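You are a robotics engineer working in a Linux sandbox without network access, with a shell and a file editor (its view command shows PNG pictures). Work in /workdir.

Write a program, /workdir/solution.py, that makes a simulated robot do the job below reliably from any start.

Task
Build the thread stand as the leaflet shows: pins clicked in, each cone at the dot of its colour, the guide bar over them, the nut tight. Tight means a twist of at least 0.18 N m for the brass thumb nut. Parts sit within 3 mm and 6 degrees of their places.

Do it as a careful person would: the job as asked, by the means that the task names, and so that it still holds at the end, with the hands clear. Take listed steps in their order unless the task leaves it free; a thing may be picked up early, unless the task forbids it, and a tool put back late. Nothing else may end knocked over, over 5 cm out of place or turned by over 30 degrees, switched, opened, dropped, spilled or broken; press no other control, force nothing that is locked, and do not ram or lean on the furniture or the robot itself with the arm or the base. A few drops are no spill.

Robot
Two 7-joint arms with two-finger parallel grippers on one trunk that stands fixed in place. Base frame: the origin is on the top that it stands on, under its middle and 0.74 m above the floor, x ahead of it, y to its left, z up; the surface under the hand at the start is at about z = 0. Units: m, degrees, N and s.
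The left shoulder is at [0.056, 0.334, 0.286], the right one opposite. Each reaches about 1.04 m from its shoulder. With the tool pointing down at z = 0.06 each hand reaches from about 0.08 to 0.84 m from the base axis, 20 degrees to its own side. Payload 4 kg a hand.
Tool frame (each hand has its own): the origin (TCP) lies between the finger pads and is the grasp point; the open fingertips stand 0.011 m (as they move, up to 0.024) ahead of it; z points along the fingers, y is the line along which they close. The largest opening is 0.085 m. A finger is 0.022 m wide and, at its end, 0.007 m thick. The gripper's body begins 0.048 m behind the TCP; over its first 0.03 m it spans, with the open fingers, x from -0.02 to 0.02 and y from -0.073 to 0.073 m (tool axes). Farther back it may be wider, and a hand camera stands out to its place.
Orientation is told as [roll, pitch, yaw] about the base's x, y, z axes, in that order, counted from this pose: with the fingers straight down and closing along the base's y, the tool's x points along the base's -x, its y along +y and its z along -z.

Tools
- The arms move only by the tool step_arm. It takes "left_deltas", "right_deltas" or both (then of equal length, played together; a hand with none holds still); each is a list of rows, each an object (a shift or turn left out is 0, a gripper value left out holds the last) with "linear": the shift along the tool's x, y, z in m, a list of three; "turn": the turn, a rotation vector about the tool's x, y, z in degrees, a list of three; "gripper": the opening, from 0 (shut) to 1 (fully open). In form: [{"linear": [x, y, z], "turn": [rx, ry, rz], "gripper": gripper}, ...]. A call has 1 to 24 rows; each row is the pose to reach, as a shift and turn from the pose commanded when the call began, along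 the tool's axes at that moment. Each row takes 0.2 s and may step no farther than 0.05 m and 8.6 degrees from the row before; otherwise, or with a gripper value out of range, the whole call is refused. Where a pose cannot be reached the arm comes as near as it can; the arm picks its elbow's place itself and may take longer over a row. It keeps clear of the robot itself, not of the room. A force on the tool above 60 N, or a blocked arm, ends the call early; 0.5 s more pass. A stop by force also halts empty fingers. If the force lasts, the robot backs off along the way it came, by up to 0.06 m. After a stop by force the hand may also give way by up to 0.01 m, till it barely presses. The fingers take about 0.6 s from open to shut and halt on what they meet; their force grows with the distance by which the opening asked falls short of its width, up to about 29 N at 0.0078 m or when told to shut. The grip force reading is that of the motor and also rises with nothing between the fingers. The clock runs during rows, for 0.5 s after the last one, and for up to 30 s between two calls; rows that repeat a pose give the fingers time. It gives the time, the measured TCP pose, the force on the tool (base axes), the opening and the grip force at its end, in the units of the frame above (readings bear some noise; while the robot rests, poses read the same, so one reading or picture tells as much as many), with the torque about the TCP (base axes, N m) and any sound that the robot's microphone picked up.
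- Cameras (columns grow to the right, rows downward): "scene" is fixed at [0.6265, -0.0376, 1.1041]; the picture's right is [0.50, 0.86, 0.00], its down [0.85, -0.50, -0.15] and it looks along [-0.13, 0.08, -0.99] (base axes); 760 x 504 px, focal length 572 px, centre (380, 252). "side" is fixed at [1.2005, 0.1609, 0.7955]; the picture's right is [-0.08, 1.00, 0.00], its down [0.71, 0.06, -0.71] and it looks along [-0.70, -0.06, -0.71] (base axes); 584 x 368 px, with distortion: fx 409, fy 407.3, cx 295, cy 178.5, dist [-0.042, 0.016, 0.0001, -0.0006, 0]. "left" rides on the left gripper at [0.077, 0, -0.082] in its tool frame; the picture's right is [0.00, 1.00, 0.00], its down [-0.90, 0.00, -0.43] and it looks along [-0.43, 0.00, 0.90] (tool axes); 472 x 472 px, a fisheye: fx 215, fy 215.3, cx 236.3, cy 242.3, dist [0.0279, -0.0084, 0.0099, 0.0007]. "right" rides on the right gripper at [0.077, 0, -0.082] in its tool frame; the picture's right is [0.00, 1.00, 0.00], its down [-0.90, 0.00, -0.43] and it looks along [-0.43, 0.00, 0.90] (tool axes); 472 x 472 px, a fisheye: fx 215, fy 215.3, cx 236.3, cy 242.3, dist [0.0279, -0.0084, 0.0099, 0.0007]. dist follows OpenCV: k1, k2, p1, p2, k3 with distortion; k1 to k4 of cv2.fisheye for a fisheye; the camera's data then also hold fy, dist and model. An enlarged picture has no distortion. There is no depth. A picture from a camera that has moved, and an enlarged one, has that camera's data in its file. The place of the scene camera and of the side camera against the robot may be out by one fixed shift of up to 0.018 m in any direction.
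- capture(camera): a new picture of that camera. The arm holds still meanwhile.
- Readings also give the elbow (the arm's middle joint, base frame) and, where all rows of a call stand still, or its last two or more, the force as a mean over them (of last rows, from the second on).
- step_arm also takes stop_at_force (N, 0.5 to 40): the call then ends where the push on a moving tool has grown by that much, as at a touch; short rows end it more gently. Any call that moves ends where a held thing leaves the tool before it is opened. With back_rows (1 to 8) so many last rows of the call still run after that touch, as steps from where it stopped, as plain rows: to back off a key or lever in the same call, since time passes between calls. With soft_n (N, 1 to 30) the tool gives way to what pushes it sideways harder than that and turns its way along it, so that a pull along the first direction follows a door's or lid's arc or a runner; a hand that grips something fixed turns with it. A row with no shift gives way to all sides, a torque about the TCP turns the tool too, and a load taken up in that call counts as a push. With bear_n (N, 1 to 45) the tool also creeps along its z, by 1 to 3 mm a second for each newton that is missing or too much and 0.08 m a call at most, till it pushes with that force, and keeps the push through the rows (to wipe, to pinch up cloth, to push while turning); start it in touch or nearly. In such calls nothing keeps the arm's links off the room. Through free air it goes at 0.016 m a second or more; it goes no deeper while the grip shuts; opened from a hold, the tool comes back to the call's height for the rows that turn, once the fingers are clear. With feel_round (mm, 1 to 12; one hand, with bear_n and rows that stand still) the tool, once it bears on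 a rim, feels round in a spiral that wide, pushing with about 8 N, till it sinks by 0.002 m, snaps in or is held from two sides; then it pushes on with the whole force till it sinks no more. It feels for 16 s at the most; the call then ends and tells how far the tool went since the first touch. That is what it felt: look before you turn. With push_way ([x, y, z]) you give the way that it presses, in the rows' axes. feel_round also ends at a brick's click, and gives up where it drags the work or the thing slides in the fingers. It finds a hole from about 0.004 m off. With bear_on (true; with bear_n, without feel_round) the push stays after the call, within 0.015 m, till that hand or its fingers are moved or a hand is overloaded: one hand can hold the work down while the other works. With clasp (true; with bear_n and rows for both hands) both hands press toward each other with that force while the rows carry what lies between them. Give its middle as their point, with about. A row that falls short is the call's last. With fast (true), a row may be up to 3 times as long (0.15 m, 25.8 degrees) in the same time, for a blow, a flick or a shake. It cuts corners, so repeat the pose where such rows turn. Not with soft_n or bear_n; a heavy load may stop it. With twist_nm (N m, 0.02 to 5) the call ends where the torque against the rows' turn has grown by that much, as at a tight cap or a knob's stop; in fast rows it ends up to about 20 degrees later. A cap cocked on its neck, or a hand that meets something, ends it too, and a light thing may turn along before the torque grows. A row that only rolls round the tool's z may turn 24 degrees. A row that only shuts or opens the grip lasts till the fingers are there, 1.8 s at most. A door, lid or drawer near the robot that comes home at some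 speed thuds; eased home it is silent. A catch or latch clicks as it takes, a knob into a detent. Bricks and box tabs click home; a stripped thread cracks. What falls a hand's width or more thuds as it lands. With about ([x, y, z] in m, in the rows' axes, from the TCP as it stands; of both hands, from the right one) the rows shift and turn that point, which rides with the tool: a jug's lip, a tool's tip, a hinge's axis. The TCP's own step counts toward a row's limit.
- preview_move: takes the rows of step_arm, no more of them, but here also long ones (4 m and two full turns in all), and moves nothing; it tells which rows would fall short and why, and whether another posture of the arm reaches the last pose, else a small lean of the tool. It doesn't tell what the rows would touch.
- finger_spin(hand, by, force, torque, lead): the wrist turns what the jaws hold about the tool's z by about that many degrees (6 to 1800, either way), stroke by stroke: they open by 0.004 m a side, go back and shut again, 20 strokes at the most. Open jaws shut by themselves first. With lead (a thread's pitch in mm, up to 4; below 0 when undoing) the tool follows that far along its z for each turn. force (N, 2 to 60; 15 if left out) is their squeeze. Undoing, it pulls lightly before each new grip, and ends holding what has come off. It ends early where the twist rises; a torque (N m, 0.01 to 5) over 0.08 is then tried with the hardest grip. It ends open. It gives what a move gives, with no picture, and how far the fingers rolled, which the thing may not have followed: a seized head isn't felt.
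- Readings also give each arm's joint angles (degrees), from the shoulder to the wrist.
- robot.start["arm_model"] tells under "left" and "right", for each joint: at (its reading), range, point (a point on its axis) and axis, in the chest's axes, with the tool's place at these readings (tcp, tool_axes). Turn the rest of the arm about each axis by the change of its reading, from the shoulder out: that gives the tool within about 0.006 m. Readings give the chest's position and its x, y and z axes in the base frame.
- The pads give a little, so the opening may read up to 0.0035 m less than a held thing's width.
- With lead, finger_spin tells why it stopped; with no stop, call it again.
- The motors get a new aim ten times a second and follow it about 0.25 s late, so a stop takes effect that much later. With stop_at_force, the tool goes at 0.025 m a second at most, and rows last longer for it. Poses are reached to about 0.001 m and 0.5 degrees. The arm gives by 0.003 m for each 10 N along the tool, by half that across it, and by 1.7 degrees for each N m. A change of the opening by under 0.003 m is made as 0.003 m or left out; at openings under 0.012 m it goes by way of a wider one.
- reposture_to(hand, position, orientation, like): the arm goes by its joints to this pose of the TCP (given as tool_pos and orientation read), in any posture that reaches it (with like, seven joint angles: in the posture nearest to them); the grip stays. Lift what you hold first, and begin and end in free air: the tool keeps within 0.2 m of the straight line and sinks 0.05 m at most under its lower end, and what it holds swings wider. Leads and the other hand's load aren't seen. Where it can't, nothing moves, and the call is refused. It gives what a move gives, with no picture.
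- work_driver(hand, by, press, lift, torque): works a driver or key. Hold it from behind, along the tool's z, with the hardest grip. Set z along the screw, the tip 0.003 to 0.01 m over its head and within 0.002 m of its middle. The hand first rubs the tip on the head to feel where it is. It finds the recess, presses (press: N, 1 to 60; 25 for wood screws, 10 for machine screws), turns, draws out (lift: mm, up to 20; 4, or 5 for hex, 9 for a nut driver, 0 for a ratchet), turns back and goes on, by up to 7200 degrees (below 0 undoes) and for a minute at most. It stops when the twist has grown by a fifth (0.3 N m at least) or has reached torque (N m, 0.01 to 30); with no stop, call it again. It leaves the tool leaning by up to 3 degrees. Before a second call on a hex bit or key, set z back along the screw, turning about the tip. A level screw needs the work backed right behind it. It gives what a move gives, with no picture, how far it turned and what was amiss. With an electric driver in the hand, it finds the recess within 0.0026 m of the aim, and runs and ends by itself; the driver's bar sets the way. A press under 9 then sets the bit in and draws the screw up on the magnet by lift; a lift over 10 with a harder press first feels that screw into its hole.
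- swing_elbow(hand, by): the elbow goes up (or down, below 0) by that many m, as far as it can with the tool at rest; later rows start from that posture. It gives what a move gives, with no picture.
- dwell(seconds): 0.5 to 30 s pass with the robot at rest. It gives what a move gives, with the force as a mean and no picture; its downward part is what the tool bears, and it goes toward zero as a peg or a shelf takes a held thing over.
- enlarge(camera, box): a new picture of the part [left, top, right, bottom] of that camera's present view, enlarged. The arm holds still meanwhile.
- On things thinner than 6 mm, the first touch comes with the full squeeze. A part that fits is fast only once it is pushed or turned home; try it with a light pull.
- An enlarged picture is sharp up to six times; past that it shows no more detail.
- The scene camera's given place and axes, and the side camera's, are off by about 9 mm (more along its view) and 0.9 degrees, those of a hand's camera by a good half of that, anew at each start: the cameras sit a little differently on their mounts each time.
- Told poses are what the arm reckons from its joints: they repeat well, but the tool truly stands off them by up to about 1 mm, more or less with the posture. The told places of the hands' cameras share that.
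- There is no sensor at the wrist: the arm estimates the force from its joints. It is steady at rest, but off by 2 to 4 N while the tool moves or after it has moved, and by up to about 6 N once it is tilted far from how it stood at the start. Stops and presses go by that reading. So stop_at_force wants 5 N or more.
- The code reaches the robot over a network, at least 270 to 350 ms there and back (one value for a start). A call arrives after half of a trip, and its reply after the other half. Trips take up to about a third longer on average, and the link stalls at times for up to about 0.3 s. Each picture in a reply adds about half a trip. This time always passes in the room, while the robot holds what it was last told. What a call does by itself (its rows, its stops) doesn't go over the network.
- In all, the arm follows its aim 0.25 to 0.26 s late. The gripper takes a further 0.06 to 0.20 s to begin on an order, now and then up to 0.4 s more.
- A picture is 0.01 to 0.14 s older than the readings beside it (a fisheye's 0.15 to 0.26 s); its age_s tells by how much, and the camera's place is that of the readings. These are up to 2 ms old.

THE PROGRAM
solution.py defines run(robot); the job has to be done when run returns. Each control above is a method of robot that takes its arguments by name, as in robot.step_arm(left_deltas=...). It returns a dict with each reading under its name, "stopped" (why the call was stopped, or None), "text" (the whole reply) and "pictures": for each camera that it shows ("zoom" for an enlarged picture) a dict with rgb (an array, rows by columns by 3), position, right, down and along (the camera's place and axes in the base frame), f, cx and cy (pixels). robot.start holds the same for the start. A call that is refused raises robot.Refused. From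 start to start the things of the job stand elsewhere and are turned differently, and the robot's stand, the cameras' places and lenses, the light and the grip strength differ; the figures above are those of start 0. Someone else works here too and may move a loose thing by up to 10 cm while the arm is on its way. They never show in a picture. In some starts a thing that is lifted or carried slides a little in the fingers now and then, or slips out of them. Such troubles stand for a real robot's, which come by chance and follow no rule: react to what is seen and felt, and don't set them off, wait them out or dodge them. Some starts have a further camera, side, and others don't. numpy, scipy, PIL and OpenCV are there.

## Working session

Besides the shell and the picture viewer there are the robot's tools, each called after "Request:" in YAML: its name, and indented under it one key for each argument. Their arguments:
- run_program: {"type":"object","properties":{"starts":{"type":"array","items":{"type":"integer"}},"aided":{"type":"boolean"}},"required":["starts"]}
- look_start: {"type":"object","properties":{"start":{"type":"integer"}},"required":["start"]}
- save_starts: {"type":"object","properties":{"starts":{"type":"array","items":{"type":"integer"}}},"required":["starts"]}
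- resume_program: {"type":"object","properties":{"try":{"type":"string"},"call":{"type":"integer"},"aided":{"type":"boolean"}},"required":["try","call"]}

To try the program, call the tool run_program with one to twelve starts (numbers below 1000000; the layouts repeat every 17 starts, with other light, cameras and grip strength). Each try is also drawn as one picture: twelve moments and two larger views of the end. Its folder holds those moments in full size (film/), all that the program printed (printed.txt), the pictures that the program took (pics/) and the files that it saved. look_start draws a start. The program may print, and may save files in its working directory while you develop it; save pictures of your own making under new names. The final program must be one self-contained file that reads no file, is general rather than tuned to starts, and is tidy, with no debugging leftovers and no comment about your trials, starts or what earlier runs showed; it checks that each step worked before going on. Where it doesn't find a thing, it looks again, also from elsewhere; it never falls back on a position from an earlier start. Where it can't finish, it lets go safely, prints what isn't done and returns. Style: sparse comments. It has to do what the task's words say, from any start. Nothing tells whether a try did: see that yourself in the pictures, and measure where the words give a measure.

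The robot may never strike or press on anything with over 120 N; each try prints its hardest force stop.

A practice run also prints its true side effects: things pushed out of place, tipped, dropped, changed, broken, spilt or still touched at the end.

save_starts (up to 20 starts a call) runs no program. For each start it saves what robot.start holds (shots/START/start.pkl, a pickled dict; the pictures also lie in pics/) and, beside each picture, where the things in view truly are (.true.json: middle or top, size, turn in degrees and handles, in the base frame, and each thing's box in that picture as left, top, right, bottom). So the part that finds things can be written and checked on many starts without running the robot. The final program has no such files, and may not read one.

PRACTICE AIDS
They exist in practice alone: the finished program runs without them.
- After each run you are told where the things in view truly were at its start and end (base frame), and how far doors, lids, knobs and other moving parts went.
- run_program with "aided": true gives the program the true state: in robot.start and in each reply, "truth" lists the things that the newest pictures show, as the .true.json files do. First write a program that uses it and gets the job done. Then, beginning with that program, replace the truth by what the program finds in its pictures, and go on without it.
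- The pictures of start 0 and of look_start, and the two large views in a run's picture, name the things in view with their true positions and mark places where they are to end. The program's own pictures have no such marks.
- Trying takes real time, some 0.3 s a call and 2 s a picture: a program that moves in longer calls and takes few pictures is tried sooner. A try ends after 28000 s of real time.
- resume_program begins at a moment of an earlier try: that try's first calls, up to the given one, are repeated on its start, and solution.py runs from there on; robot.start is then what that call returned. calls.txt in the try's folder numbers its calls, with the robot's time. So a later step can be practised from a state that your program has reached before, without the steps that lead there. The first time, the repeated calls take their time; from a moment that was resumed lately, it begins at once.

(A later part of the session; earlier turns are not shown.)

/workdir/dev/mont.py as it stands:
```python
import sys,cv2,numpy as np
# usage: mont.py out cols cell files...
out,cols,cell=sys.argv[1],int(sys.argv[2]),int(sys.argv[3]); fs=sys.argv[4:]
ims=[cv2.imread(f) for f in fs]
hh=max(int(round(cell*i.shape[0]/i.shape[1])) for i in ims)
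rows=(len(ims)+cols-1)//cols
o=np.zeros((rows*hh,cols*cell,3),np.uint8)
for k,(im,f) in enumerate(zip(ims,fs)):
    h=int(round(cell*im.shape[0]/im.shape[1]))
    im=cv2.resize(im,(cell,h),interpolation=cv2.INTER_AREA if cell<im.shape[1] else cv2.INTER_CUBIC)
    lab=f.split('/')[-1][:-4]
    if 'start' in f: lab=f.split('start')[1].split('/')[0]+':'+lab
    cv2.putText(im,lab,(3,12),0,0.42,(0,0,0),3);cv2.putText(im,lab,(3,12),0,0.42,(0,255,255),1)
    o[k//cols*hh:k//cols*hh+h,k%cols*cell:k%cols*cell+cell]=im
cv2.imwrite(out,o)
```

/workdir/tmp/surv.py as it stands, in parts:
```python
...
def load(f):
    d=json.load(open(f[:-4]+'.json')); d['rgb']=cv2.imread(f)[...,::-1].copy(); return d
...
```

```bash
cd /workdir && cat dev/debug.py dev/mk.sh dev/res.sh dev/sm.sh dev/lg.sh dev/x6.py dev/sub.py dev/data.py; ls dev tmp runs; cat tmp/surv.py
```

```text
# ---- development only ----
import json, time, traceback, sys, functools
np.set_printoptions(precision=2, suppress=True, linewidth=200)
LOG = open('log.txt', 'w', buffering=1)
CALLS = [0]; CELL = [None]; DEPTH = [0]
def note(*what):
    print(CALLS[0], f"{CELL[0].reply['time_s']:.0f}s" if CELL[0] else '', *[round(float(w), 3) if isinstance(w, float) else w for w in what], file=LOG)
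_call = Cell.call
TRUTH = {}
def call(self, name, **k):
    CALLS[0] += 1; CELL[0] = self
    r = _call(self, name, **k)
    if 'left_tool_pos' in r:
        h = k.get('hand') or ('left' if 'left_deltas' in k else 'right')
        ex = [l.replace('the force on the tool changed by as much as was asked', 'FORCE')[:130].split('; the commanded')[0] for l in r['text'].split('\n') if not l.startswith(('time_s', 'left_', 'right_', 'chest', 'truth')) and 'joints allow' not in l]
        print('  c', CALLS[0], name[:9], h[0], len(k.get(h + '_deltas', [])), {a: b for a, b in k.items() if 'deltas' not in a and a not in ('hand', 'like', 'position', 'orientation', 'push_way')} or '',
              r[h + '_tool_pos'], r[h + '_orientation'], 'F', r[h + '_contact_force'], 'Tz', r[h + '_ft_torque'][2], 'o', r[h + '_opening'], round(r[h + '_finger_force']),
              'q', *[round(q) for q in r[h + '_joint angles']], ex or '', file=LOG)
    return r
Cell.call = call
def show(view, things, name, others=()):
    im = np.ascontiguousarray(view.picture['rgb'][..., ::-1]).copy()
    for part, pose in things:
        e = part.edges_from(pose.inv()(view.camera.p)); P = pose(e[:, :3]); fr = view.free(P, Thing(part, pose), others)
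        for u in view.project(P[fr]): cv2.circle(im, (int((u[0] - .5) * 16), int((u[1] - .5) * 16)), 9, (0, 255, 0), -1, cv2.LINE_AA, 4)
    cv2.imwrite(f'v{CALLS[0]:03d}_{name}.jpg', im)
def _vision(name):
    f = getattr(View, name)
    def g(self, part, first, *a, **k):
        DEPTH[0] += 1
        try: r = f(self, part, first, *a, **k)
        finally: DEPTH[0] -= 1
        if not DEPTH[0]:
            who = sys._getframe(1).f_code.co_name
            if who in ('<genexpr>', 'support'): who = 'gen'
            fits = r if isinstance(r, list) else [r]
            was = first[0] if isinstance(first, list) else first
            for x in fits[:1 if who != 'spot' else 4]:
                d = (x.pose.p - was.p) / MM if isinstance(was, Pose) else x.pose.p / MM if who == 'spot' else (x.pose.p - np.array(was)) / MM
                note('   ', who, name, part.name, d, turn_of(x.pose.R @ was.R.T) if isinstance(was, Pose) else round(x.pose.yaw, 1), 'sup', round(x.support, 2), 'seen', round(x.seen, 2))
            if not fits: note('   ', who, name, part.name, 'nothing')
            if who != 'gen': show(self, [(part, x.pose) for x in fits[:1]], who + '_' + name[:3] + '_' + part.name[:4])
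        return r
    setattr(View, name, g)
for _n in ('fit', 'find', 'best_of'): _vision(_n)
def _step(cls, name):
    f = getattr(cls, name)
    def g(self, *a, **k):
        what = [str(x.thing) if isinstance(x, Step) else str(x) if isinstance(x, Thing) else x.hand if isinstance(x, Arm) else '' for x in a]
        if name in ('mount', 'seek', 'click', 'recover', 'calibrate'): note('==' if name == 'mount' else '->', name, *what)
        try: r = f(self, *a, **k)
        except Trouble as t:
            if not getattr(t, 'told', 0): note('!! TROUBLE in', name, t); t.told = 1
            raise
        if name == 'plan': note('  plan', r[0].hand, np.round(split(a[0].thing.pose * r[1])), a[0].thing.pose.p / MM)
        if name == 'enter': note('  entered', (a[0].thing.pose.p - a[0].seat.p) / MM, round(a[0].thing.pose.tilt, 1), 'F', self.arm.reading('contact_force'))
        if name == 'calibrate': note('  calibrated', a[0].correction[:3] / MM, np.degrees(a[0].correction[3:]), self.base.pose.p / MM, self.base.pose.yaw, set(self.dot_votes))
        if name in ('survey', 'seek'):
            for t in (self.things if name == 'survey' else a[:1]): note('  at', t, t.pose.p / MM, round(t.pose.yaw), 'tilt', round(t.pose.tilt))
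        return r
    setattr(cls, name, g)
for _n in ('mount', 'plan', 'fetch', 'bring', 'enter', 'click', 'tighten', 'inspect', 'withdraw', 'recover', 'build'):
    if hasattr(Job, _n): _step(Job, _n)
for _n in ('survey', 'seek', 'calibrate'): _step(Cell, _n)

import pickle, types, io, os
_m = types.ModuleType(__name__); _m.__dict__.update(globals()); 
PARTS = {k: v for k, v in globals().items() if isinstance(v, Part)}
CLASSES = {k: v for k, v in globals().items() if isinstance(v, type) and v.__module__ == __name__}
class _P(pickle.Pickler):
    def persistent_id(self, o):
        if isinstance(o, Part): return ('part', next(k for k, v in PARTS.items() if v is o))
        if isinstance(o, type) and o.__module__ == __name__: return ('class', o.__name__)
        if o is CELL[0].robot: return ('robot', 0)
        if isinstance(o, Way) and o in WAYS.values(): return ('way', next(k for k, v in PARTS.items() if WAYS.get(v) is o))
def save_state(job):
    with open(f'state{CALLS[0]:04d}.pkl', 'wb') as f: _P(f).dump(job)
def load_state(path, robot):
    class U(pickle.Unpickler):
        def persistent_load(self, p): return robot if p[0] == 'robot' else PARTS[p[1]] if p[0] == 'part' else WAYS[PARTS[p[1]]] if p[0] == 'way' else CLASSES[p[1]]
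    job = U(open(path, 'rb')).load(); CELL[0] = job.cell; CALLS[0] = int(path[-8:-4]); return job
def _saving(name):
    f = getattr(Job, name)
    def g(self, *a, **k):
        try: save_state(self)
        except Exception as e: note('state not saved', repr(e))
        return f(self, *a, **k)
    setattr(Job, name, g)
_saving('mount'); _saving('recover')
#!/bin/bash
cd /workdir; cat src/[a-z]_*.py > solution.py; for f in "$@"; do cat dev/$f.py >> solution.py; done; python3 -m py_compile solution.py
#!/bin/bash
# usage: res.sh run call [extra dev files]
cd /workdir; r=$1; c=$2; shift 2; dev/mk.sh debug "$@"
cat >> solution.py <<EOT

_Job = Job
def Job(robot):
    job = load_state('/workdir/runs/$r/state$(printf %04d $c).pkl', robot)
    if 'patch' in globals(): patch(job)
    return job
EOT
#!/bin/bash
# summary of a batch: sm.sh 023
cd /workdir; for d in $(ls -d runs/$1_* | sort -t t -k3 -n); do echo "## $d $(grep -c '== mount' $d/log.txt) mounts; $(tail -1 $d/log.txt | cut -c1-10)"; grep -h '!!\|-> seek\|-> click\|calibrate right\|errors\|heard: [^s]\|left the\|state not' $d/log.txt | sed -E 's/ q( -?[0-9]+){7}//; s/  +/ /g' | cut -c1-${2:-220}; done
#!/bin/bash
# usage: lg.sh run from to   (compact call log)
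awk -v a=$2 -v b=$3 '{n=($1=="c")?$2:$1} n+0>=a && n+0<=b' /workdir/runs/$1/log.txt | sed -E 's/ q( -?[0-9]+){7}//; s/step_arm/s/; s/stop_at_force/saf/; s/, /,/g; s/  +/ /g' | cut -c1-${4:-200}
def patch(job): pass
def run(robot):
    job = Job(robot); job.prepare(); cell = job.cell
    import pickle
    order = [job.steps[i] for i in (0, 1, 9, 3, 6, 11, 10)]
    for k, step in enumerate(order):
        try:
            job.fetch(step)
        except Trouble as t:
            note('skip', t); job.arm.grip(0.06); job.withdraw(); continue
        arm, thing = job.arm, step.thing
        grid = np.array([(x, y, 0.01) for x in np.arange(0.2, 0.8, 0.02) for y in np.arange(-0.2, 0.5, 0.02)])
        inside = (grid[:, :2] @ cell.fence[:, :2].T + cell.fence[:, 2]).max(-1)
        room = np.minimum(np.min([t.distance(grid) for t in cell.others(thing)], 0), 0.04 - inside)
        spot = grid[room.argmax()] * [1, 1, 0]
        if k == 1: spot = cell.base.pose([40, 60, 20]) * 0 + cell.base.pose([0.045, 0.05, 0.02])
        b = arm.bearing(spot)
        poses = [tool_pose([0, 0, 0], b + t, 55 if thing.part is not BAR else 0) for t in (90, 270, 120, 240, 60, 300, 180)]
        poses = [p.moved(spot - (p * thing.local)(thing.part.middle) * [1, 1, 0]) for p in poses]
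        poses = [p.raised(spot[2] + 0.012 - (p * thing.local)(thing.part.balls[:, :3])[:, 2].min()) for p in poses]
        m = job.merit(arm, poses, 0.07, 0.05, [thing]); pose = poses[m.argmax()]
        note('drop', thing, spot, m)
        try:
            arm.travel(pose)
        except Trouble as t: note('travel', t)
        arm.held = None
        arm.grip(0.08); job.withdraw()
        thing.put(thing.part.resting(spot, spot[2], thing.part.tilts[-1]))
        v = cell.hand_view(np.r_[spot[:2], 0.03], 0.2, [arm])
        cell.call('capture', camera='scene')
        note('TRUTH', [t for t in cell.reply.get('truth', [])])
    for arm in cell.arms: arm.park()
    for x, y in SCENE_TILES[:5]:
        cell.scene_view(np.r_[x, y, 0.03], 0.24)
    for x, y in SWEEP[:7]:
        cell.hand_view(np.r_[x, y, 0.03], 0.22, cell.arms[:1])
def sub(f, a, b):
    f={'A':'src/a_geom.py','B':'src/b_parts.py','C':'src/c_vision.py','D':'src/d_arm.py','E':'src/e_cell.py','J':'src/f_job.py'}.get(f,f)
    s=open(f).read(); assert s.count(a)==1, (f, a, s.count(a)); open(f,'w').write(s.replace(a,b))
exec(open('/workdir/dev/off.py').read())
import re,os
np.set_printoptions(precision=2, suppress=True, linewidth=200)
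def run_views(run):
    """call number -> (picture file, correction)"""
    log=open(f'/workdir/runs/{run}/log.txt').read()
    cal=[(int(m[1]),np.r_[np.array(m[2].split(),float)*MM,np.radians(np.array(m[3].split(),float))]) for m in re.finditer(r'(\d+) \d+s +calibrated \[(.*?)\] \[(.*?)\]',log)]
    nums=[int(re.findall(r'\d+',l)[0]) for l in open(f'/workdir/runs/{run}/calls.txt') if 'enlarge' in l]
    pics=sorted(glob.glob(f'/workdir/runs/{run}/pics/*_zoom.png'))
    moves=[(int(m[1]),m[2],Pose(eval(m[3]),Rotation.from_euler('xyz',eval(m[4]),degrees=True).as_matrix()@TOOL_DOWN),float(m[5])) for m in re.finditer(r'  c (\d+) \S+ (.) .*?(\[[-\d., e]+\]) (\[[-\d., e]+\]) F .*? o (\S+)',log)]
    out={}
    for n,p in zip(nums,pics):
        if json.load(open(p[:-4]+'.json'))['position'][2]>0.9: out[n]=(p,np.zeros(6),'scene',None,0); continue
        _,h,tool,o=[m for m in moves if m[0]<n][-1]
        out[n]=(p,cal[min(len(cal)-1,h=='r')][1],h,tool,o)
    return log,out
def truth(start):
    return json.load(open(f'/workdir/shots/{start}/pics/000_scene.true.json'))['things']
def mkview(entry):
    p,corr,c,tool,o=entry; balls=()
    if tool:
        balls=hand_balls(min(o,0.085)); balls=balls[balls[:,2]>-0.08]; balls[:,:3]=tool(balls[:,:3])
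    v=View(load(p),corr,balls); v.tool=tool
    return v
dev:
core0.py
core1.py
data.py
debug.py
lg.sh
mk.sh
mont.py
off.py
pk.py
res.sh
sm.sh
sub.py
vis0.py
x1.py
x2.py
x3.py
x4.py
x5.py
x6.py

runs:
002_start1
003_start1
004_start0
006_start0
007_start14
007_start16
007_start2
007_start23
008_start0
009_start0
010_start0
011_start0
012_start0
013_start1
013_start2
014_start2
015_start3
015_start4
015_start5
015_start6
015_start7
015_start8
016_start3
016_start9
017_start9
018_start9
019_start9
020_start9
021_start9
022_start9
023_start10
023_start11
023_start12
023_start13
023_start15
023_start17
023_start18
023_start19
023_start20
023_start21
024_start1
024_start6

tmp:
a.png
b.png
ba.py
ba2.py
blk.py
cand.py
cand2.py
creep.py
l_1_124_cone h.png
l_1_124_cone.png
l_1_126_cone h.png
l_1_126_cone.png
l_1_128_cone h.png
l_1_128_cone.png
l_1_131_cone h.png
l_1_131_cone.png
l_1_135_cone h.png
l_1_135_cone.png
l_1_139_cone h.png
l_1_139_cone.png
l_1_141_cone h.png
l_1_141_cone.png
l_6_134_cone h.png
l_6_134_cone.png
l_6_136_cone h.png
l_6_136_cone.png
l_6_138_cone h.png
l_6_138_cone.png
l_6_140_cone h.png
l_6_140_cone.png
l_6_144_cone h.png
l_6_144_cone.png
l_6_148_cone h.png
l_6_148_cone.png
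l_6_150_cone h.png
l_6_150_cone.png
lie.py
m.png
m.py
res.py
sc0.png
sc1.png
sc2.png
src_023
surv.py
t1.py
t2.py
tab.py
tk.py
import sys,json,glob,pickle
for f in ('a_geom','b_parts','c_vision','d_arm','e_cell'): exec(open(f'/workdir/src/{f}.py').read())
np.set_printoptions(precision=0, suppress=True, linewidth=200)
def load(f):
    d=json.load(open(f[:-4]+'.json')); d['rgb']=cv2.imread(f)[...,::-1].copy(); return d
for run in sys.argv[1:]:
    c=Cell.__new__(Cell); c.things=[];c.ground=[]
    pics=[load(f) for f in sorted(glob.glob(f'runs/{run}/pics/*_zoom.png'))[:8]]; pics=[p for p in pics if p['position'][2]>0.9]
    c.views=lambda: [(View(p),np.r_[t,0.03],0.36) for p,t in zip(pics,SCENE_TILES)]
    c.survey()
    print(run,len(pics),len(c.things),[(t.part.name,t.pose.p[:2]/MM,round(t.pose.yaw)) for t in c.things if t.part in (BAR,BLOCK,MAST)])
```

```bash
cd /workdir && diff tmp/src_023/e_cell.py src/e_cell.py | head -150; grep -n "def find" -A32 tmp/src_023/c_vision.py
```

```text
18c18
<         self.dot_votes = []
---
>         self.dot_votes, self.mirages = [], []
47c47
<         return [other for other in self.things if other is not thing]
---
>         return [other for other in self.things if other is not thing and not other.lost]
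50c50
<         self.ground += [thing.pose(thing.part.middle)[:2] for thing in self.things]
---
>         self.ground += [thing.middle[:2] for thing in self.others(None)]
53a54,57
>     def beyond(self, points):
>         """How far points lie outside the ground that the kit was found on."""
>         return (points[..., :2] @ self.fence[:, :2].T + self.fence[:, 2]).max(-1)
> 
55c59
<         """Beyond the ground that the kit stands on, something as tall as the leaflet may be in the way."""
---
>         """Outside that ground, something as tall as the leaflet may be in the way."""
58,59c62,70
<         beyond = (points[..., :2] @ self.fence[:, :2].T + self.fence[:, 2]).max(-1)
<         return np.maximum(points[..., 2] - 0.27, 0.87 * (0.06 + 0.55 * points[..., 2] - beyond))
---
>         return np.maximum(points[..., 2] - 0.27, 0.87 * (0.06 + 0.55 * points[..., 2] - self.beyond(points)))
> 
>     def free_spots(self, thing):
>         """Places on the table with room for a thing, each with the room that it has to spare."""
>         low, high = np.min(self.ground, 0), np.max(self.ground, 0)
>         spots = np.array(list(itertools.product(*(np.arange(a, b, 0.03) for a, b in zip(low, high)), [0.015])))
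>         room = np.min([other.distance(spots) for other in self.others(thing)] + [0.07 - 4 * self.beyond(spots)], 0)
>         room -= np.linalg.norm(thing.part.balls[:, :2] - thing.part.middle[:2], axis=1).max()
>         return [(spots[i], room[i]) for i in np.argsort(-room)[:40] if room[i] > 0.015]
79,81c90,92
<     def hand_view(self, centre, radius, arms):
<         """A look down on a place from well above; None where no arm gets there."""
<         options = [(arm, arm.aim(centre, 0.46, arm.bearing(centre) + turn, lean))
---
>     def overlook(self, centre, distance, arms):
>         """Takes a camera to a new place above a point; gives its arm, or None where none gets there."""
>         options = [(arm, arm.aim(centre, distance, arm.bearing(centre) + turn, lean))
84,90c95,109
<                    if arm.margin(pose) > 5 and arm.clearance([pose], FULL_OPEN)[0] > 0.03]
<         if not options:
<             return None
<         _, arm, pose = max(options, key=lambda option: option[0])
<         self.make_way(arm)
<         arm.travel(pose, None if arm.held else FULL_OPEN)
<         return arm.look(centre, radius)
---
>                    if arm.margin(pose) > 5 and arm.clearance([pose], FULL_OPEN)[0] > 0.03
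>                    and (pose.gap(arm.pose)[0] > 0.15 or pose.gap(arm.pose)[1] > 60)]
>         for _, arm, pose in sorted(options, key=lambda option: -option[0])[:3]:
>             with suppress(Trouble):
>                 self.make_way(arm)
>                 arm.travel(pose, None if arm.held else FULL_OPEN)
>                 return arm
>         return None
> 
>     def hand_views(self, places, radius):
>         for x, y, *_ in places:
>             centre = np.r_[x, y, 0.03]
>             arm = self.overlook(centre, 0.46, [arm for arm in self.arms if arm.held] or self.arms)
>             if arm:
>                 yield arm.look(centre, radius), centre, radius + 0.04
93,94c112
<         """Looks from ever more places; gives the view and the middle and radius of what it covers."""
<         busy = [arm for arm in self.arms if arm.held]
---
>         """Looks from ever more places; gives each view with the middle and radius of what it covers."""
96,100c114
<             near = np.r_[near[:2], 0.03]
<             yield self.scene_view(near, 0.2), near, 0.16
<             view = self.hand_view(near, 0.2, busy or self.arms)
<             if view:
<                 yield view, near, 0.18
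---
>             yield from self.hand_views([near, near], 0.19)
106,114c120,179
<         for x, y in SWEEP:
<             view = self.hand_view(np.r_[x, y, 0.03], 0.22, busy or self.arms)
<             if view:
<                 yield view, np.r_[x, y, 0.03], 0.26
< 
<     def spot(self, view, part, centre, radius, known, foot=None):
<         """Upright parts of a kind in a view, other than the known things."""
<         if foot is None:
<             foot = REST_TOP if part is BAR else 0.0
---
>         yield from self.hand_views(SWEEP, 0.22)
> 
>     def flats(self, part):
>         """The things on which a part may have come to rest."""
>         return [] if part in (BASE, BLOCK) else self.all(BASE) + self.all(BLOCK)
> 
>     def level(self, part, points):
>         """The height of the top under each point."""
>         levels = np.zeros(points.shape[:-1])
>         for flat in self.flats(part):
>             *_, top = flat.part.boxes[0]
>             over = flat.distance(points * [1, 1, 0] + UP * top / 2) < -2 * MM
>             levels = np.where(over, top, levels)
>         return levels
> 
>     def settle(self, view, part, pose):
>         """The pose, along the line of sight, in which a part rests on what is under it."""
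>         mark = part.middle if pose.lying else part.middle * [1, 1, 0] + UP * part.top
>         seen = place = pose(mark)
>         sight = (view.camera.p - seen) / (view.camera.p - seen)[2]
>         for _ in range(2):
>             if pose.lying:
>                 poses = [part.resting(place, 0, tilt).spun(heading(pose.R[:, 2]), place)
>                          for tilt in part.tilts[-1] + np.arange(-30, 31, 2)]
>                 points = np.array([p(part.balls[:, :3]) for p in poses])
>                 rises = (self.level(part, points) - points[..., 2]).max(1)
>                 rest = min((p.raised(rise) for p, rise in zip(poses, rises)), key=lambda p: p(mark)[2])
>             else:
>                 level = self.level(part, place)
>                 if part is BAR and (view.tool is None or abs(pose.p[2] - REST_TOP) < abs(pose.p[2] - level)):
>                     level = REST_TOP
>                 rest = part.resting(place, level).spun(pose.yaw, place)
>             place = seen + sight * (rest(mark) - seen)[2]
>         return rest.moved(place - rest(mark))
> 
>     def match(self, view, part, guess, radius, swing, others, depth=MM, most=4):
>         """Parts of a kind that rest about as guessed, the best first."""
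>         slack = [5 * MM, 5 * MM, depth, 0, 0, 3 if part.period else 0]
>         fits = []
>         for fit in view.candidates(part, guess, radius, swing, most):
>             pose = self.settle(view, part, fit.pose)
>             if not pose.lying:
>                 fit = view.fit(part, pose, slack, (4 if part.radius > 0.05 else 1.5) * MM, others)
>             elif part in RODS:
>                 ridge = pose(line((-8, 0, 0), (-8, 0, part.top / MM))[:, :3])
>                 fit = Fit(pose, fit.support, view.free(ridge, Thing(part, pose), others).mean() ** 3)
>             else:
>                 fit = view.fit_fallen(part, pose, others)
>             if part is BAR and view.tool and 0.3 < fit.support < 0.8:
>                 tilted = view.fit_fallen(part, fit.pose, others)
>                 fit = tilted if tilted.support > fit.support + 0.1 else fit
>             if fit.seen > 0.25 and fit.support > 0.62 and looks_right(view, part, fit.pose):
>                 fit.colour = cone_colour(view, fit.pose) if part is CONE and not pose.lying else None
>                 if part is not BAR or fit.pose.tilt < 4:
>                     fit.pose = self.settle(view, part, fit.pose)
>                 fits.append(fit)
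>         return sorted(fits, key=lambda fit: -fit.support)
> 
>     def spot(self, view, part, centre, radius, known, tilt=0):
>         """Parts of a kind in a wide view, other than the known things."""
90:    def find_edges(self, points, tangents, polarity, reach):
91-        """Looks across each edge; gives the pixels found, the normals and which were found."""
92-        uv = self.project(points)
93-        along = unit(self.project(points + tangents * 1e-4) - uv)
94-        normal = np.c_[-along[:, 1], along[:, 0]]
95-        offsets = np.arange(-math.ceil(2 * reach) - 3, math.ceil(2 * reach) + 3.5) / 2
96-        strip = uv[:, None, None] + np.array([-1.2, 0, 1.2])[:, None, None] * along[:, None, None]
97-        colours = self.sample(strip + offsets[:, None] * normal[:, None, None])
98-        across = (colours[:, :, 4:] - colours[:, :, :-4]).mean(1) / 2
99-        sideways = np.linalg.norm(colours[:, 2, 2:-2] - colours[:, 0, 2:-2], axis=-1) / 2.4
100-        size = np.linalg.norm(across, axis=-1)
101-        strength = np.where(polarity[:, None] == 0, size, across.sum(-1) / math.sqrt(3) * polarity[:, None])
102-        offsets = offsets[2:-2]
103-        peak = (strength[:, 1:-1] >= strength[:, :-2]) & (strength[:, 1:-1] > strength[:, 2:])
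104-        peak &= (strength[:, 1:-1] > 2.5) & (sideways[:, 1:-1] < 0.6 * size[:, 1:-1] + 0.7)
105-        merit = peak * np.sqrt(abs(strength[:, 1:-1])) * np.exp(-0.7 * (offsets[1:-1] / reach) ** 2)
106-        rows, best = np.arange(len(uv)), merit.argmax(1) + 1
107-        a, b, c = (strength[rows, best + k] for k in (-1, 0, 1))
108-        offset = offsets[best] + 0.25 * np.clip((c - a) / np.maximum(2 * b - a - c, 1e-6), -1, 1)
109-        return uv + normal * offset[:, None], normal, merit.max(1) > 0
110-
111-    def fit(self, part, pose, slack, reach=4 * MM, others=()):
112-        """Fits a part's edges. slack: how far it may be off along (m) and about (degrees) its axes."""
113-        slack = np.maximum(np.r_[slack[:3], np.radians(slack[3:])], 1e-6)
114-        step, pixel = np.zeros(6), self.pixel(pose(part.middle))
115-        reach = max(reach / pixel, 2.5)
116-        for stage, span in enumerate((reach, reach * 0.6, max(reach / 3, 2), max(reach / 6, 1.5), 1.5)):
117-            now = pose.nudged(step)
118-            if stage in (0, 2):
119-                edges = part.edges_from(now.inv()(self.camera.p))
120-                total = edges[:, 7].sum()
121-                riders = [Thing(t.part, now * t.local) if getattr(t.parent, "part", None) is part else t for t in others]
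122-                edges = edges[self.free(now(edges[:, :3]), Thing(part, now), riders)]
--
203:    def find(self, part, centre, radius, foot=0.0, others=(), depth=1.0 * MM, yaws=None, most=6):
204-        """All upright parts of a kind near a place, the best first."""
205-        slack = [5 * MM, 5 * MM, depth, 0, 0, 3 if part.period else 0]
206-        reach = (4 if part.radius > 0.05 else 1.5) * MM
207-        fits = [self.fit(part, pose, slack, reach, others) for pose in self.candidates(part, centre, radius, foot, yaws, most)]
208-        return sorted((f for f in fits if f.seen > 0.25), key=lambda f: -f.support)
209-
210-
211-def name_colour(sample, neutral):
212-    r, g, b = sample / np.maximum(neutral, 1)
213-    if b > 1.35 * r:
214-        return "blue"
215-    if r > 1.5 * b and r > 0.4:
216-        return "yellow" if g - b > 0.4 * (r - b) else "red"
217-    return "black"
218-
219-
220-def cone_colour(view, pose):
221-    return name_colour(view.colour(pose, circle(0, 0, 91, 16.5)), view.colour(pose, circle(0, 0, 105, 9.6)))
222-
223-
224-def dot_colours(view, pose):
225-    return [name_colour(view.colour(pose, circle(*dot / MM, 3)), view.colour(pose, circle(*dot / MM, 8.3))) for dot in DOTS]
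226-
227-
228-def looks_right(view, part, pose):
229-    """Tells a part from a chance match of edges by its shades."""
230-    def shade(*shape):
231-        return view.colour(pose, shape[0](*shape[1:]))
232-
233-    if part is BASE:
234-        return shade(circle, 0, 0, 20, 2).sum() < 0.8 * shade(circle, 0, 0, 20, 9).sum()
235-    if part is BLOCK:
```

```bash
cd /workdir && grep -n "def spot" -A200 tmp/src_023/e_cell.py | sed -n 1,125p
```

```text
111:    def spot(self, view, part, centre, radius, known, foot=None):
112-        """Upright parts of a kind in a view, other than the known things."""
113-        if foot is None:
114-            foot = REST_TOP if part is BAR else 0.0
115-        found = []
116-        for fit in view.find(part, centre, radius, foot, known, 0.01 if part.radius > 0.05 else 3 * MM, most=8):
117-            apart_from = [thing for thing in known + found if getattr(thing.parent, "part", None) is not part]
118-            taken = any(thing.distance(fit.pose(part.middle)) < 0.008 for thing in apart_from)
119-            whole = not part.period or view.shows(fit.pose(part.balls[:, :3])).all()
120-            if fit.good(0.72, 0.35) and whole and not taken and looks_right(view, part, fit.pose):
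121-                found.append(Thing(part, upright([*fit.pose.p[:2], foot], fit.pose.yaw)))
122-                found[-1].colour = cone_colour(view, fit.pose) if part is CONE else None
123-        return found
124-
125-    def survey(self):
126-        """Finds the kit."""
127-        for view, centre, radius in self.views():
128-            for part, count in KIT.items():
129-                lacking = count - len(self.all(part))
130-                found = self.spot(view, part, centre, radius, self.things)[:lacking] if lacking else []
131-                self.things += found
132-                if found and part is BLOCK:
133-                    self.things += [Thing(PIN, Pose(seat), found[0]) for seat in PIN_SEATS]
134-                    self.things += [Thing(MAST, Pose(MAST_SEAT), found[0])]
135-                    self.orient(view, found[0])
136-            self.note_ground()
137-            if all(len(self.all(part)) == count for part, count in KIT.items()):
138-                return
139-
140-    def orient(self, view, block):
141-        """Tells the two ends of the block apart by what stands in it."""
142-        def support(pose):
143-            block.put(pose)
144-            riders = [thing for thing in self.things if thing.parent is block]
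145-            slack = [2 * MM, 2 * MM, MM, 0.5, 0.5, 0]
146-            fits = [view.best_of(t.part, scatter(t.pose, [4 * MM, 4 * MM, 0, 0, 0, 0], [MM] * 6), slack, self.others(t), 2)
147-                    for t in riders]
148-            return sum(fit.support * fit.seen for fit in fits)
149-
150-        block.put(max([block.pose, block.pose * upright([0, 0, 0], 180)], key=support))
151-
152-    def seek(self, thing):
153-        """Finds a thing that is no longer where it was."""
154-        for view, centre, radius in self.views(thing.pose.p):
155-            for found in self.spot(view, thing.part, centre, radius, self.others(thing)):
156-                if found.colour == thing.colour:
157-                    thing.put(found.pose)
158-                    if thing.part is BLOCK:
159-                        self.orient(view, thing)
160-                    return self.note_ground()
161-        raise Trouble(f"the {thing} is nowhere to be seen")
162-
163-    def refind(self, arm, thing):
164-        """Finds a loose thing close to where it was, from where the hand is."""
165-        part, was = thing.part, thing.pose
166-        view = arm.look(thing.points, 0.025)
167-        yaws = was.yaw + np.arange(-7.5, 8, 2.5) if part.period else None
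168-        for fit in view.find(part, was.p, 0.025, was.p[2], self.others(thing), yaws=yaws, most=3):
169-            if fit.good(0.65, 0.25) and (part is BASE or looks_right(view, part, fit.pose)):
170-                thing.put(upright([*fit.pose.p[:2], was.p[2]], fit.pose.yaw if part.period else was.yaw))
171-                if part is CONE:
172-                    thing.colour = cone_colour(view, fit.pose)
173-                return True
174-        return False
175-
176-    def calibrate(self, arm):
177-        """Finds how the hand's camera truly sits, from views of the base."""
178-        base, first = self.base, self.base.pose
179-        centre = base.pose([0, 0.014, PLATE_TOP])
180-        outward = centre[:2] - arm.kin.shoulder[:2]
181-        spot = arm.kin.shoulder[:2] + unit(outward) * np.clip(np.linalg.norm(outward), 0.36, 0.58)
182-        bearing = arm.bearing(spot)
183-        poses = [tool_pose([*spot, 0.29], bearing + turn) for turn in (180, 290)]
184-        poses += [tool_pose([*spot, 0.185], bearing + turn) for turn in (300, 180, 60)]
185-        poses += [tool_pose([*spot, 0.29], bearing + 70)]
186-        poses += [arm.aim(centre + rot(UP, bearing) @ [along, 0, 0], 0.33, bearing + turn, 22)
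187-                  for along, turn in ((-0.06, 110), (0.07, 150))]
188-        sights = []
189-        for pose in poses:
190-            lifted = [pose.raised(rise) for rise in (0, 0.04, 0.08, 0.14)]
191-            lifted = [pose for pose in lifted if arm.margin(pose) > 4 and arm.clearance([pose], FULL_OPEN)[0] > 0.03]
192-            if not lifted:
193-                continue
194-            arm.travel(lifted[0], FULL_OPEN)
195-            view = arm.look(base.pose(BASE_MARKS), 0.02 if sights else 0.045)
196-            yaws = base.pose.yaw + np.arange(-5, 6, 2.5)
197-            fits = view.find(BASE, base.pose.p, 0.045, 0, self.others(base), 8 * MM, yaws, most=2)
198-            if fits and fits[0].good():
199-                fit = view.fit(BASE, fits[0].pose, [0.01] * 3 + [2] * 3, 1.5 * MM, self.others(base))
200-                sights.append((view, view.project(fit.pose(BASE_MARKS))))
201-                base.put(upright([*fit.pose.p[:2], 0], fit.pose.yaw))
202-                if view.free(fit.pose(DOTS), Thing(BASE, fit.pose), self.others(base)).all():
203-                    self.dot_votes.append(tuple(dot_colours(view, fit.pose)))
204-        if len(sights) < 5:
205-            self.seek(base)
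206-            raise Trouble("too few views of the base")
207-
208-        def misses(x):
209-            marks = upright(x[6:9], math.degrees(x[9]))(BASE_MARKS)
210-            slips = x[10:].reshape(-1, 6)
211-            rows = [(lens(view.picture, view.told.nudged(x[:6] + slip).inv()(marks)) - pixels).ravel() / 0.1
212-                    for (view, pixels), slip in zip(sights, slips)]
213-            return np.concatenate([*rows, (slips / ([0.2 * MM] * 3 + [0.0005] * 3)).ravel(), x[:6] / 0.01, [x[8] / MM]])
214-
215-        guess = np.r_[arm.correction, base.pose.p, math.radians(base.pose.yaw), np.zeros(6 * len(sights))]
216-        x = least_squares(misses, guess, x_scale=1e-3).x
217-        if abs(x[10:].reshape(-1, 6)[:, :3]).max() > 1.2 * MM:
218-            raise Trouble("the views of the base disagree")
219-        base.put(upright(x[6:9], math.degrees(x[9])))
220-        if not any(other.calibrated for other in self.arms):
221-            shift = np.r_[(base.pose.p - first.p)[:2], 0]
222-            self.scene.camera = self.scene.camera.moved(shift)
223-            for thing in self.others(base):
224-                if thing.parent is None:
225-                    thing.put(thing.pose.moved(shift))
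226-        arm.correction, arm.calibrated, self.berth = x[:6], True, 0.035
```

View /workdir/start0/pics/000_scene.png

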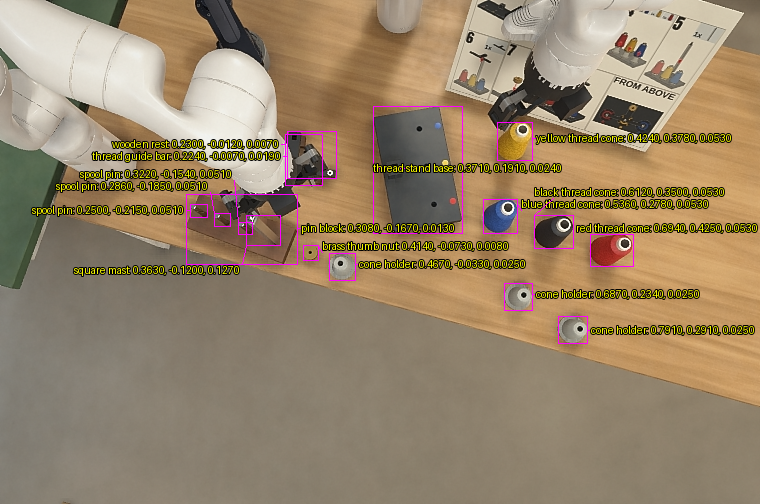

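```bash
cd /workdir && n=$(grep '== mount nut' runs/023_start10/log.txt | cut -d' ' -f1); dev/lg.sh 023_start10 $n 9999 210; grep -h -- '-> seek' runs/*/log.txt | cut -d' ' -f3- | sort | uniq -c; python3 - <<'E'
import json,collections
c=collections.Counter()
for s in range(37):
    try: t=json.load(open(f'/workdir/shots/{s}/pics/000_scene.true.json'))['things']
    except Exception as e: continue
    for x in t: c[x['name']]+=1
    if s<3: print([x for x in t if 'rest' in x['name'] or 'guide' in x['name']])
print(c)
E
```

```text
270 536s inspect best_of guide bar [ 3.1 0.69 -0.22] [-1.21 3.57 -0.11] sup 0.95 seen 0.99
270 536s == mount nut
270 536s plan left [0. 0.] [443.67 12.92 0. ]
 c 271 s l 24 [0.4298,0.0375,0.294] [-0.1,-1.6,27.2] F [-0.9,1.2,0.0] Tz -0.14 o 0.0496 0 
 c 272 s l 10 [0.4444,0.0129,0.1059] [0.1,-0.3,0.2] F [0.0,0.9,1.0] Tz -0.1 o 0.0496 0 
 c 273 swing_elb l 0 {'by': 0.3} [0.4444,0.0127,0.1064] [0.1,-0.4,0.1] F [0.6,0.6,0.9] Tz -0.15 o 0.0496 0 ['left hand out of reach,approached as far as the arm can: row 1']
 c 274 s l 1 [0.4434,0.0131,0.1062] [-0.1,0.1,0.2] F [1.1,-0.1,1.2] Tz -0.13 o 0.0496 0 
275 548s refind find nut [0.14 1.23 0.05] -0.0 sup 0.99 seen 0.91
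 c 276 s l 1 [0.4439,0.0148,0.0904] [-0.1,0.1,0.1] F [-0.5,0.0,1.4] Tz -0.05 o 0.0496 0 
 c 277 s l 13 {'saf': 10} [0.4432,0.014,0.0256] [-0.1,0.1,-0.3] F [-0.4,-0.6,0.7] Tz -0.08 o 0.0496 0 
278 553s fetch fit nut [0.2 0.19 0.07] [ 0.02 0. -0. ] sup 0.95 seen 0.91
 c 279 s l 2 [0.4433,0.014,0.0259] [-0.1,0.1,-0.3] F [-0.2,-0.6,0.7] Tz -0.07 o 0.026 42 
 c 280 s l 3 [0.4439,0.0136,0.0559] [-0.1,0.1,-0.3] F [-0.5,-0.2,-1.1] Tz -0.2 o 0.026 43 
 c 281 s l 24 [0.3825,0.1127,0.3262] [0.1,0.1,100.3] F [-0.5,1.0,-1.2] Tz -0.19 o 0.026 43 
 c 282 s l 17 [0.3169,0.2194,0.3176] [-0.2,-0.1,-151.9] F [-0.5,-0.5,0.3] Tz -0.18 o 0.026 43 
283 568s fit_base fit base [-0.54 -0.17 -0.06] [ 0. -0. -0.03] sup 0.88 seen 0.52
284 568s survey_host best_of stud [0. 0. 0.02] [-0.15 0.79 0. ] sup 0.68 seen 0.95
285 568s gauge fit nut [ 0.22 -0.02 0.23] [-0.13 0.03 0. ] sup 0.97 seen 0.81
285 568s gauge best_of nut [ 0.22 -0.02 0.22] [-0.13 0.04 0. ] sup 0.97 seen 0.81
 c 286 s l 2 [0.3345,0.1914,0.31] [-0.2,-0.1,-152.0] F [-0.2,0.9,0.0] Tz -0.06 o 0.026 43 
 c 287 s l 1 [0.3347,0.1916,0.3] [-0.2,-0.1,-151.9] F [-0.1,0.9,0.6] Tz -0.12 o 0.026 42 
 c 288 s l 2 [0.3339,0.1917,0.296] [-0.2,0.4,-151.9] F [0.4,0.3,0.4] Tz -0.26 o 0.026 43 
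 c 289 s l 6 {'saf': 9} [0.3338,0.1916,0.2878] [-0.3,0.2,-152.0] F [0.5,0.4,0.5] Tz -0.2 o 0.026 43 
289 575s entered [0.18 0.02 5.73] 0.1 F [0.5 0.4 0.5]
 c 290 finger_sp l 0 {'by': 900,'lead': 1.0,'torque': 0.25} [0.3316,0.1901,0.2844] [0.2,0.0,27.8] F [-0.6,1.4,0.3] Tz -0.23 o 0.0392 0 ['fingers rolled: 900.0','strokes: 6']
 c 291 s l 1 [0.333,0.192,0.2846] [0.2,0.0,27.9] F [-2.0,1.4,0.6] Tz -0.13 o 0.0392 0 
 c 292 finger_sp l 0 {'by': 900,'lead': 1.0,'torque': 0.25} [0.3313,0.1917,0.2831] [0.2,-0.2,-2.0] F [1.2,0.6,0.0] Tz -0.07 o 0.0392 0 ['fingers rolled: 750.0','strokes: 5']
 c 293 s l 1 [0.3337,0.1908,0.2844] [0.0,0.2,-2.0] F [0.7,1.5,-0.3] Tz -0.1 o 0.0392 0 
 c 294 finger_sp l 0 {'by': 900,'lead': 1.0,'torque': 0.25} [0.3315,0.1925,0.282] [-0.4,0.8,58.8] F [0.2,0.7,0.0] Tz -0.18 o 0.0392 0 ['fingers rolled: 516.0','strokes: 5','stopped: the twist at the wrist rose 
 c 295 s l 2 [0.3315,0.1925,0.282] [-0.4,0.8,58.8] F [0.3,0.5,0.2] Tz -0.18 o 0.05 0 
 c 296 s l 1 [0.3326,0.1913,0.2831] [-0.1,-0.1,58.9] F [-0.3,1.6,0.2] Tz -0.13 o 0.05 0 
 c 297 s l 2 [0.3326,0.1914,0.283] [-0.1,-0.1,58.9] F [-0.2,1.4,0.2] Tz -0.17 o 0.026 43 
 c 298 s l 7 [0.3324,0.1916,0.2829] [0.0,0.1,53.5] F [-2.2,1.3,0.5] Tz 0.39 o 0.026 42 
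 c 299 s l 2 [0.333,0.1914,0.2822] [0.0,0.1,52.9] F [0.7,0.5,1.1] Tz -0.11 o 0.05 0 
 c 300 s l 2 [0.333,0.1914,0.2822] [0.0,0.1,52.9] F [0.8,0.6,1.1] Tz -0.09 o 0.05 0 
 c 301 s l 4 [0.333,0.1915,0.3619] [-0.1,0.1,52.9] F [0.7,0.3,-0.6] Tz -0.23 o 0.05 0 
302 766s inspect best_of nut [-1.63 -0.17 -0.35] [-0.1 0.13 -0. ] sup 0.99 seen 0.91
303 766s fit_base fit base [-1.43 -0.48 -0.02] [ 0. -0. 0.05] sup 0.7 seen 0.06
304 766s refind find base nothing
305 766s inspect best_of guide bar [-1.89 -0.04 -0.1 ] [ 0.95 -3.19 -1.97] sup 1.0 seen 0.92
305 766s errors -0.429 -1.956 -1.976
 c 306 s l 11 [0.3298,0.1907,0.3216] [0.0,0.0,107.8] F [-0.1,0.8,1.1] Tz -0.11 o 0.05 0 
 c 307 s l 4 [0.3299,0.19,0.2815] [0.0,-0.1,107.8] F [0.1,0.6,0.8] Tz -0.03 o 0.05 0 
 c 308 s l 15 [0.3155,0.186,0.2818] [-0.1,0.0,107.8] F [2.1,1.6,-0.8] Tz -0.16 o 0.0504 0 
 c 309 s l 19 [0.3206,0.1883,0.282] [-0.1,0.0,108.3] F [-0.9,0.8,-1.0] Tz -0.21 o 0.05 0 
 c 310 s l 1 [0.3291,0.1909,0.2821] [0.0,0.0,108.3] F [0.4,0.9,0.6] Tz -0.15 o 0.05 0 
 c 311 s l 4 [0.3286,0.1911,0.3627] [-0.1,0.0,108.2] F [0.6,0.9,0.0] Tz -0.2 o 0.05 0 
312 786s fit_base fit base [-0.15 -0.71 -0. ] [ 0. -0. 0.47] sup 0.89 seen 0.14
313 786s inspect best_of guide bar [-1.15 0.67 -0.08] [ 0.1 -0.4 0.67] sup 0.99 seen 0.65
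313 786s errors 0.747 -1.068 -1.303
 c 314 s l 5 [0.3292,0.1908,0.4203] [-0.1,0.0,108.2] F [0.0,0.8,-0.6] Tz -0.22 o 0.05 0 
 c 315 reposture l 0 [0.2888,0.6572,0.4398] [0.0,0.2,-125.1] F [0.7,0.3,-1.2] Tz -0.09 o 0.05 0 
      1 -> seek blue cone
      4 -> seek cone holder
      1 -> seek nut
      7 -> seek pin block
[{'name': 'thread guide bar', 'centre': [0.224, -0.007, 0.019], 'size': [0.176, 0.084, 0.01], 'yaw': 55.0, 'tilt': 0, 'foot_top_z': [0.014, 0.024], 'box': [287, 131, 336, 178]}, {'name': 'wooden rest', 'centre': [0.23, -0.012, 0.007], 'size': [0.122, 0.094, 0.014], 'yaw': 55.0, 'tilt': 0, 'foot_top_z': [0.0, 0.014], 'box': [285, 134, 322, 185]}]
[{'name': 'thread guide bar', 'centre': [0.228, -0.069, 0.019], 'size': [0.176, 0.084, 0.01], 'yaw': 63.0, 'tilt': 0, 'foot_top_z': [0.014, 0.024], 'box': [430, 134, 465, 194]}, {'name': 'wooden rest', 'centre': [0.235, -0.073, 0.007], 'size': [0.122, 0.094, 0.014], 'yaw': 63.0, 'tilt': 0, 'foot_top_z': [0.0, 0.014], 'box': [426, 144, 463, 187]}]
[{'name': 'thread guide bar', 'centre': [0.129, -0.071, 0.019], 'size': [0.176, 0.084, 0.01], 'yaw': 46.0, 'tilt': 0, 'foot_top_z': [0.014, 0.024]}]
Counter({'cone holder': 111, 'spool pin': 111, 'thread stand base': 37, 'red thread cone': 37, 'yellow thread cone': 37, 'blue thread cone': 37, 'square mast': 37, 'thread guide bar': 37, 'brass thumb nut': 37, 'pin block': 37, 'black thread cone': 35, 'thread stand leaflet': 28, 'wooden rest': 11})
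```

```bash
cd /workdir && ls runs/023_start13/*guid* runs/024_start1/*guid* runs/024_start6/*guid* 2>/dev/null | head -20; ls runs/023_start13/film | head -20
```

```text
runs/023_start13/v004_spot_fin_guid.jpg
runs/023_start13/v005_spot_fin_guid.jpg
runs/023_start13/v006_spot_fin_guid.jpg
runs/023_start13/v007_spot_fin_guid.jpg
runs/023_start13/v298_refind_fin_guid.jpg
runs/023_start13/v301_fetch_fit_guid.jpg
runs/023_start13/v306_refind_fin_guid.jpg
runs/023_start13/v309_fetch_fit_guid.jpg
runs/023_start13/v314_refind_fin_guid.jpg
runs/023_start13/v317_fetch_fit_guid.jpg
runs/024_start1/v004_spot_fin_guid.jpg
runs/024_start1/v005_spot_fin_guid.jpg
runs/024_start6/v004_spot_fin_guid.jpg
00_0s.png
01_35s.png
02_71s.png
03_97s.png
04_127s.png
05_164s.png
06_218s.png
07_273s.png
08_343s.png
09_434s.png
10_543s.png
11_639s.png
```

```bash
cd /workdir && python3 dev/mont.py tmp/m.png 3 460 runs/023_start13/v298_refind_fin_guid.jpg runs/023_start13/v301_fetch_fit_guid.jpg runs/023_start13/v306_refind_fin_guid.jpg
```

```text
(no output)
```

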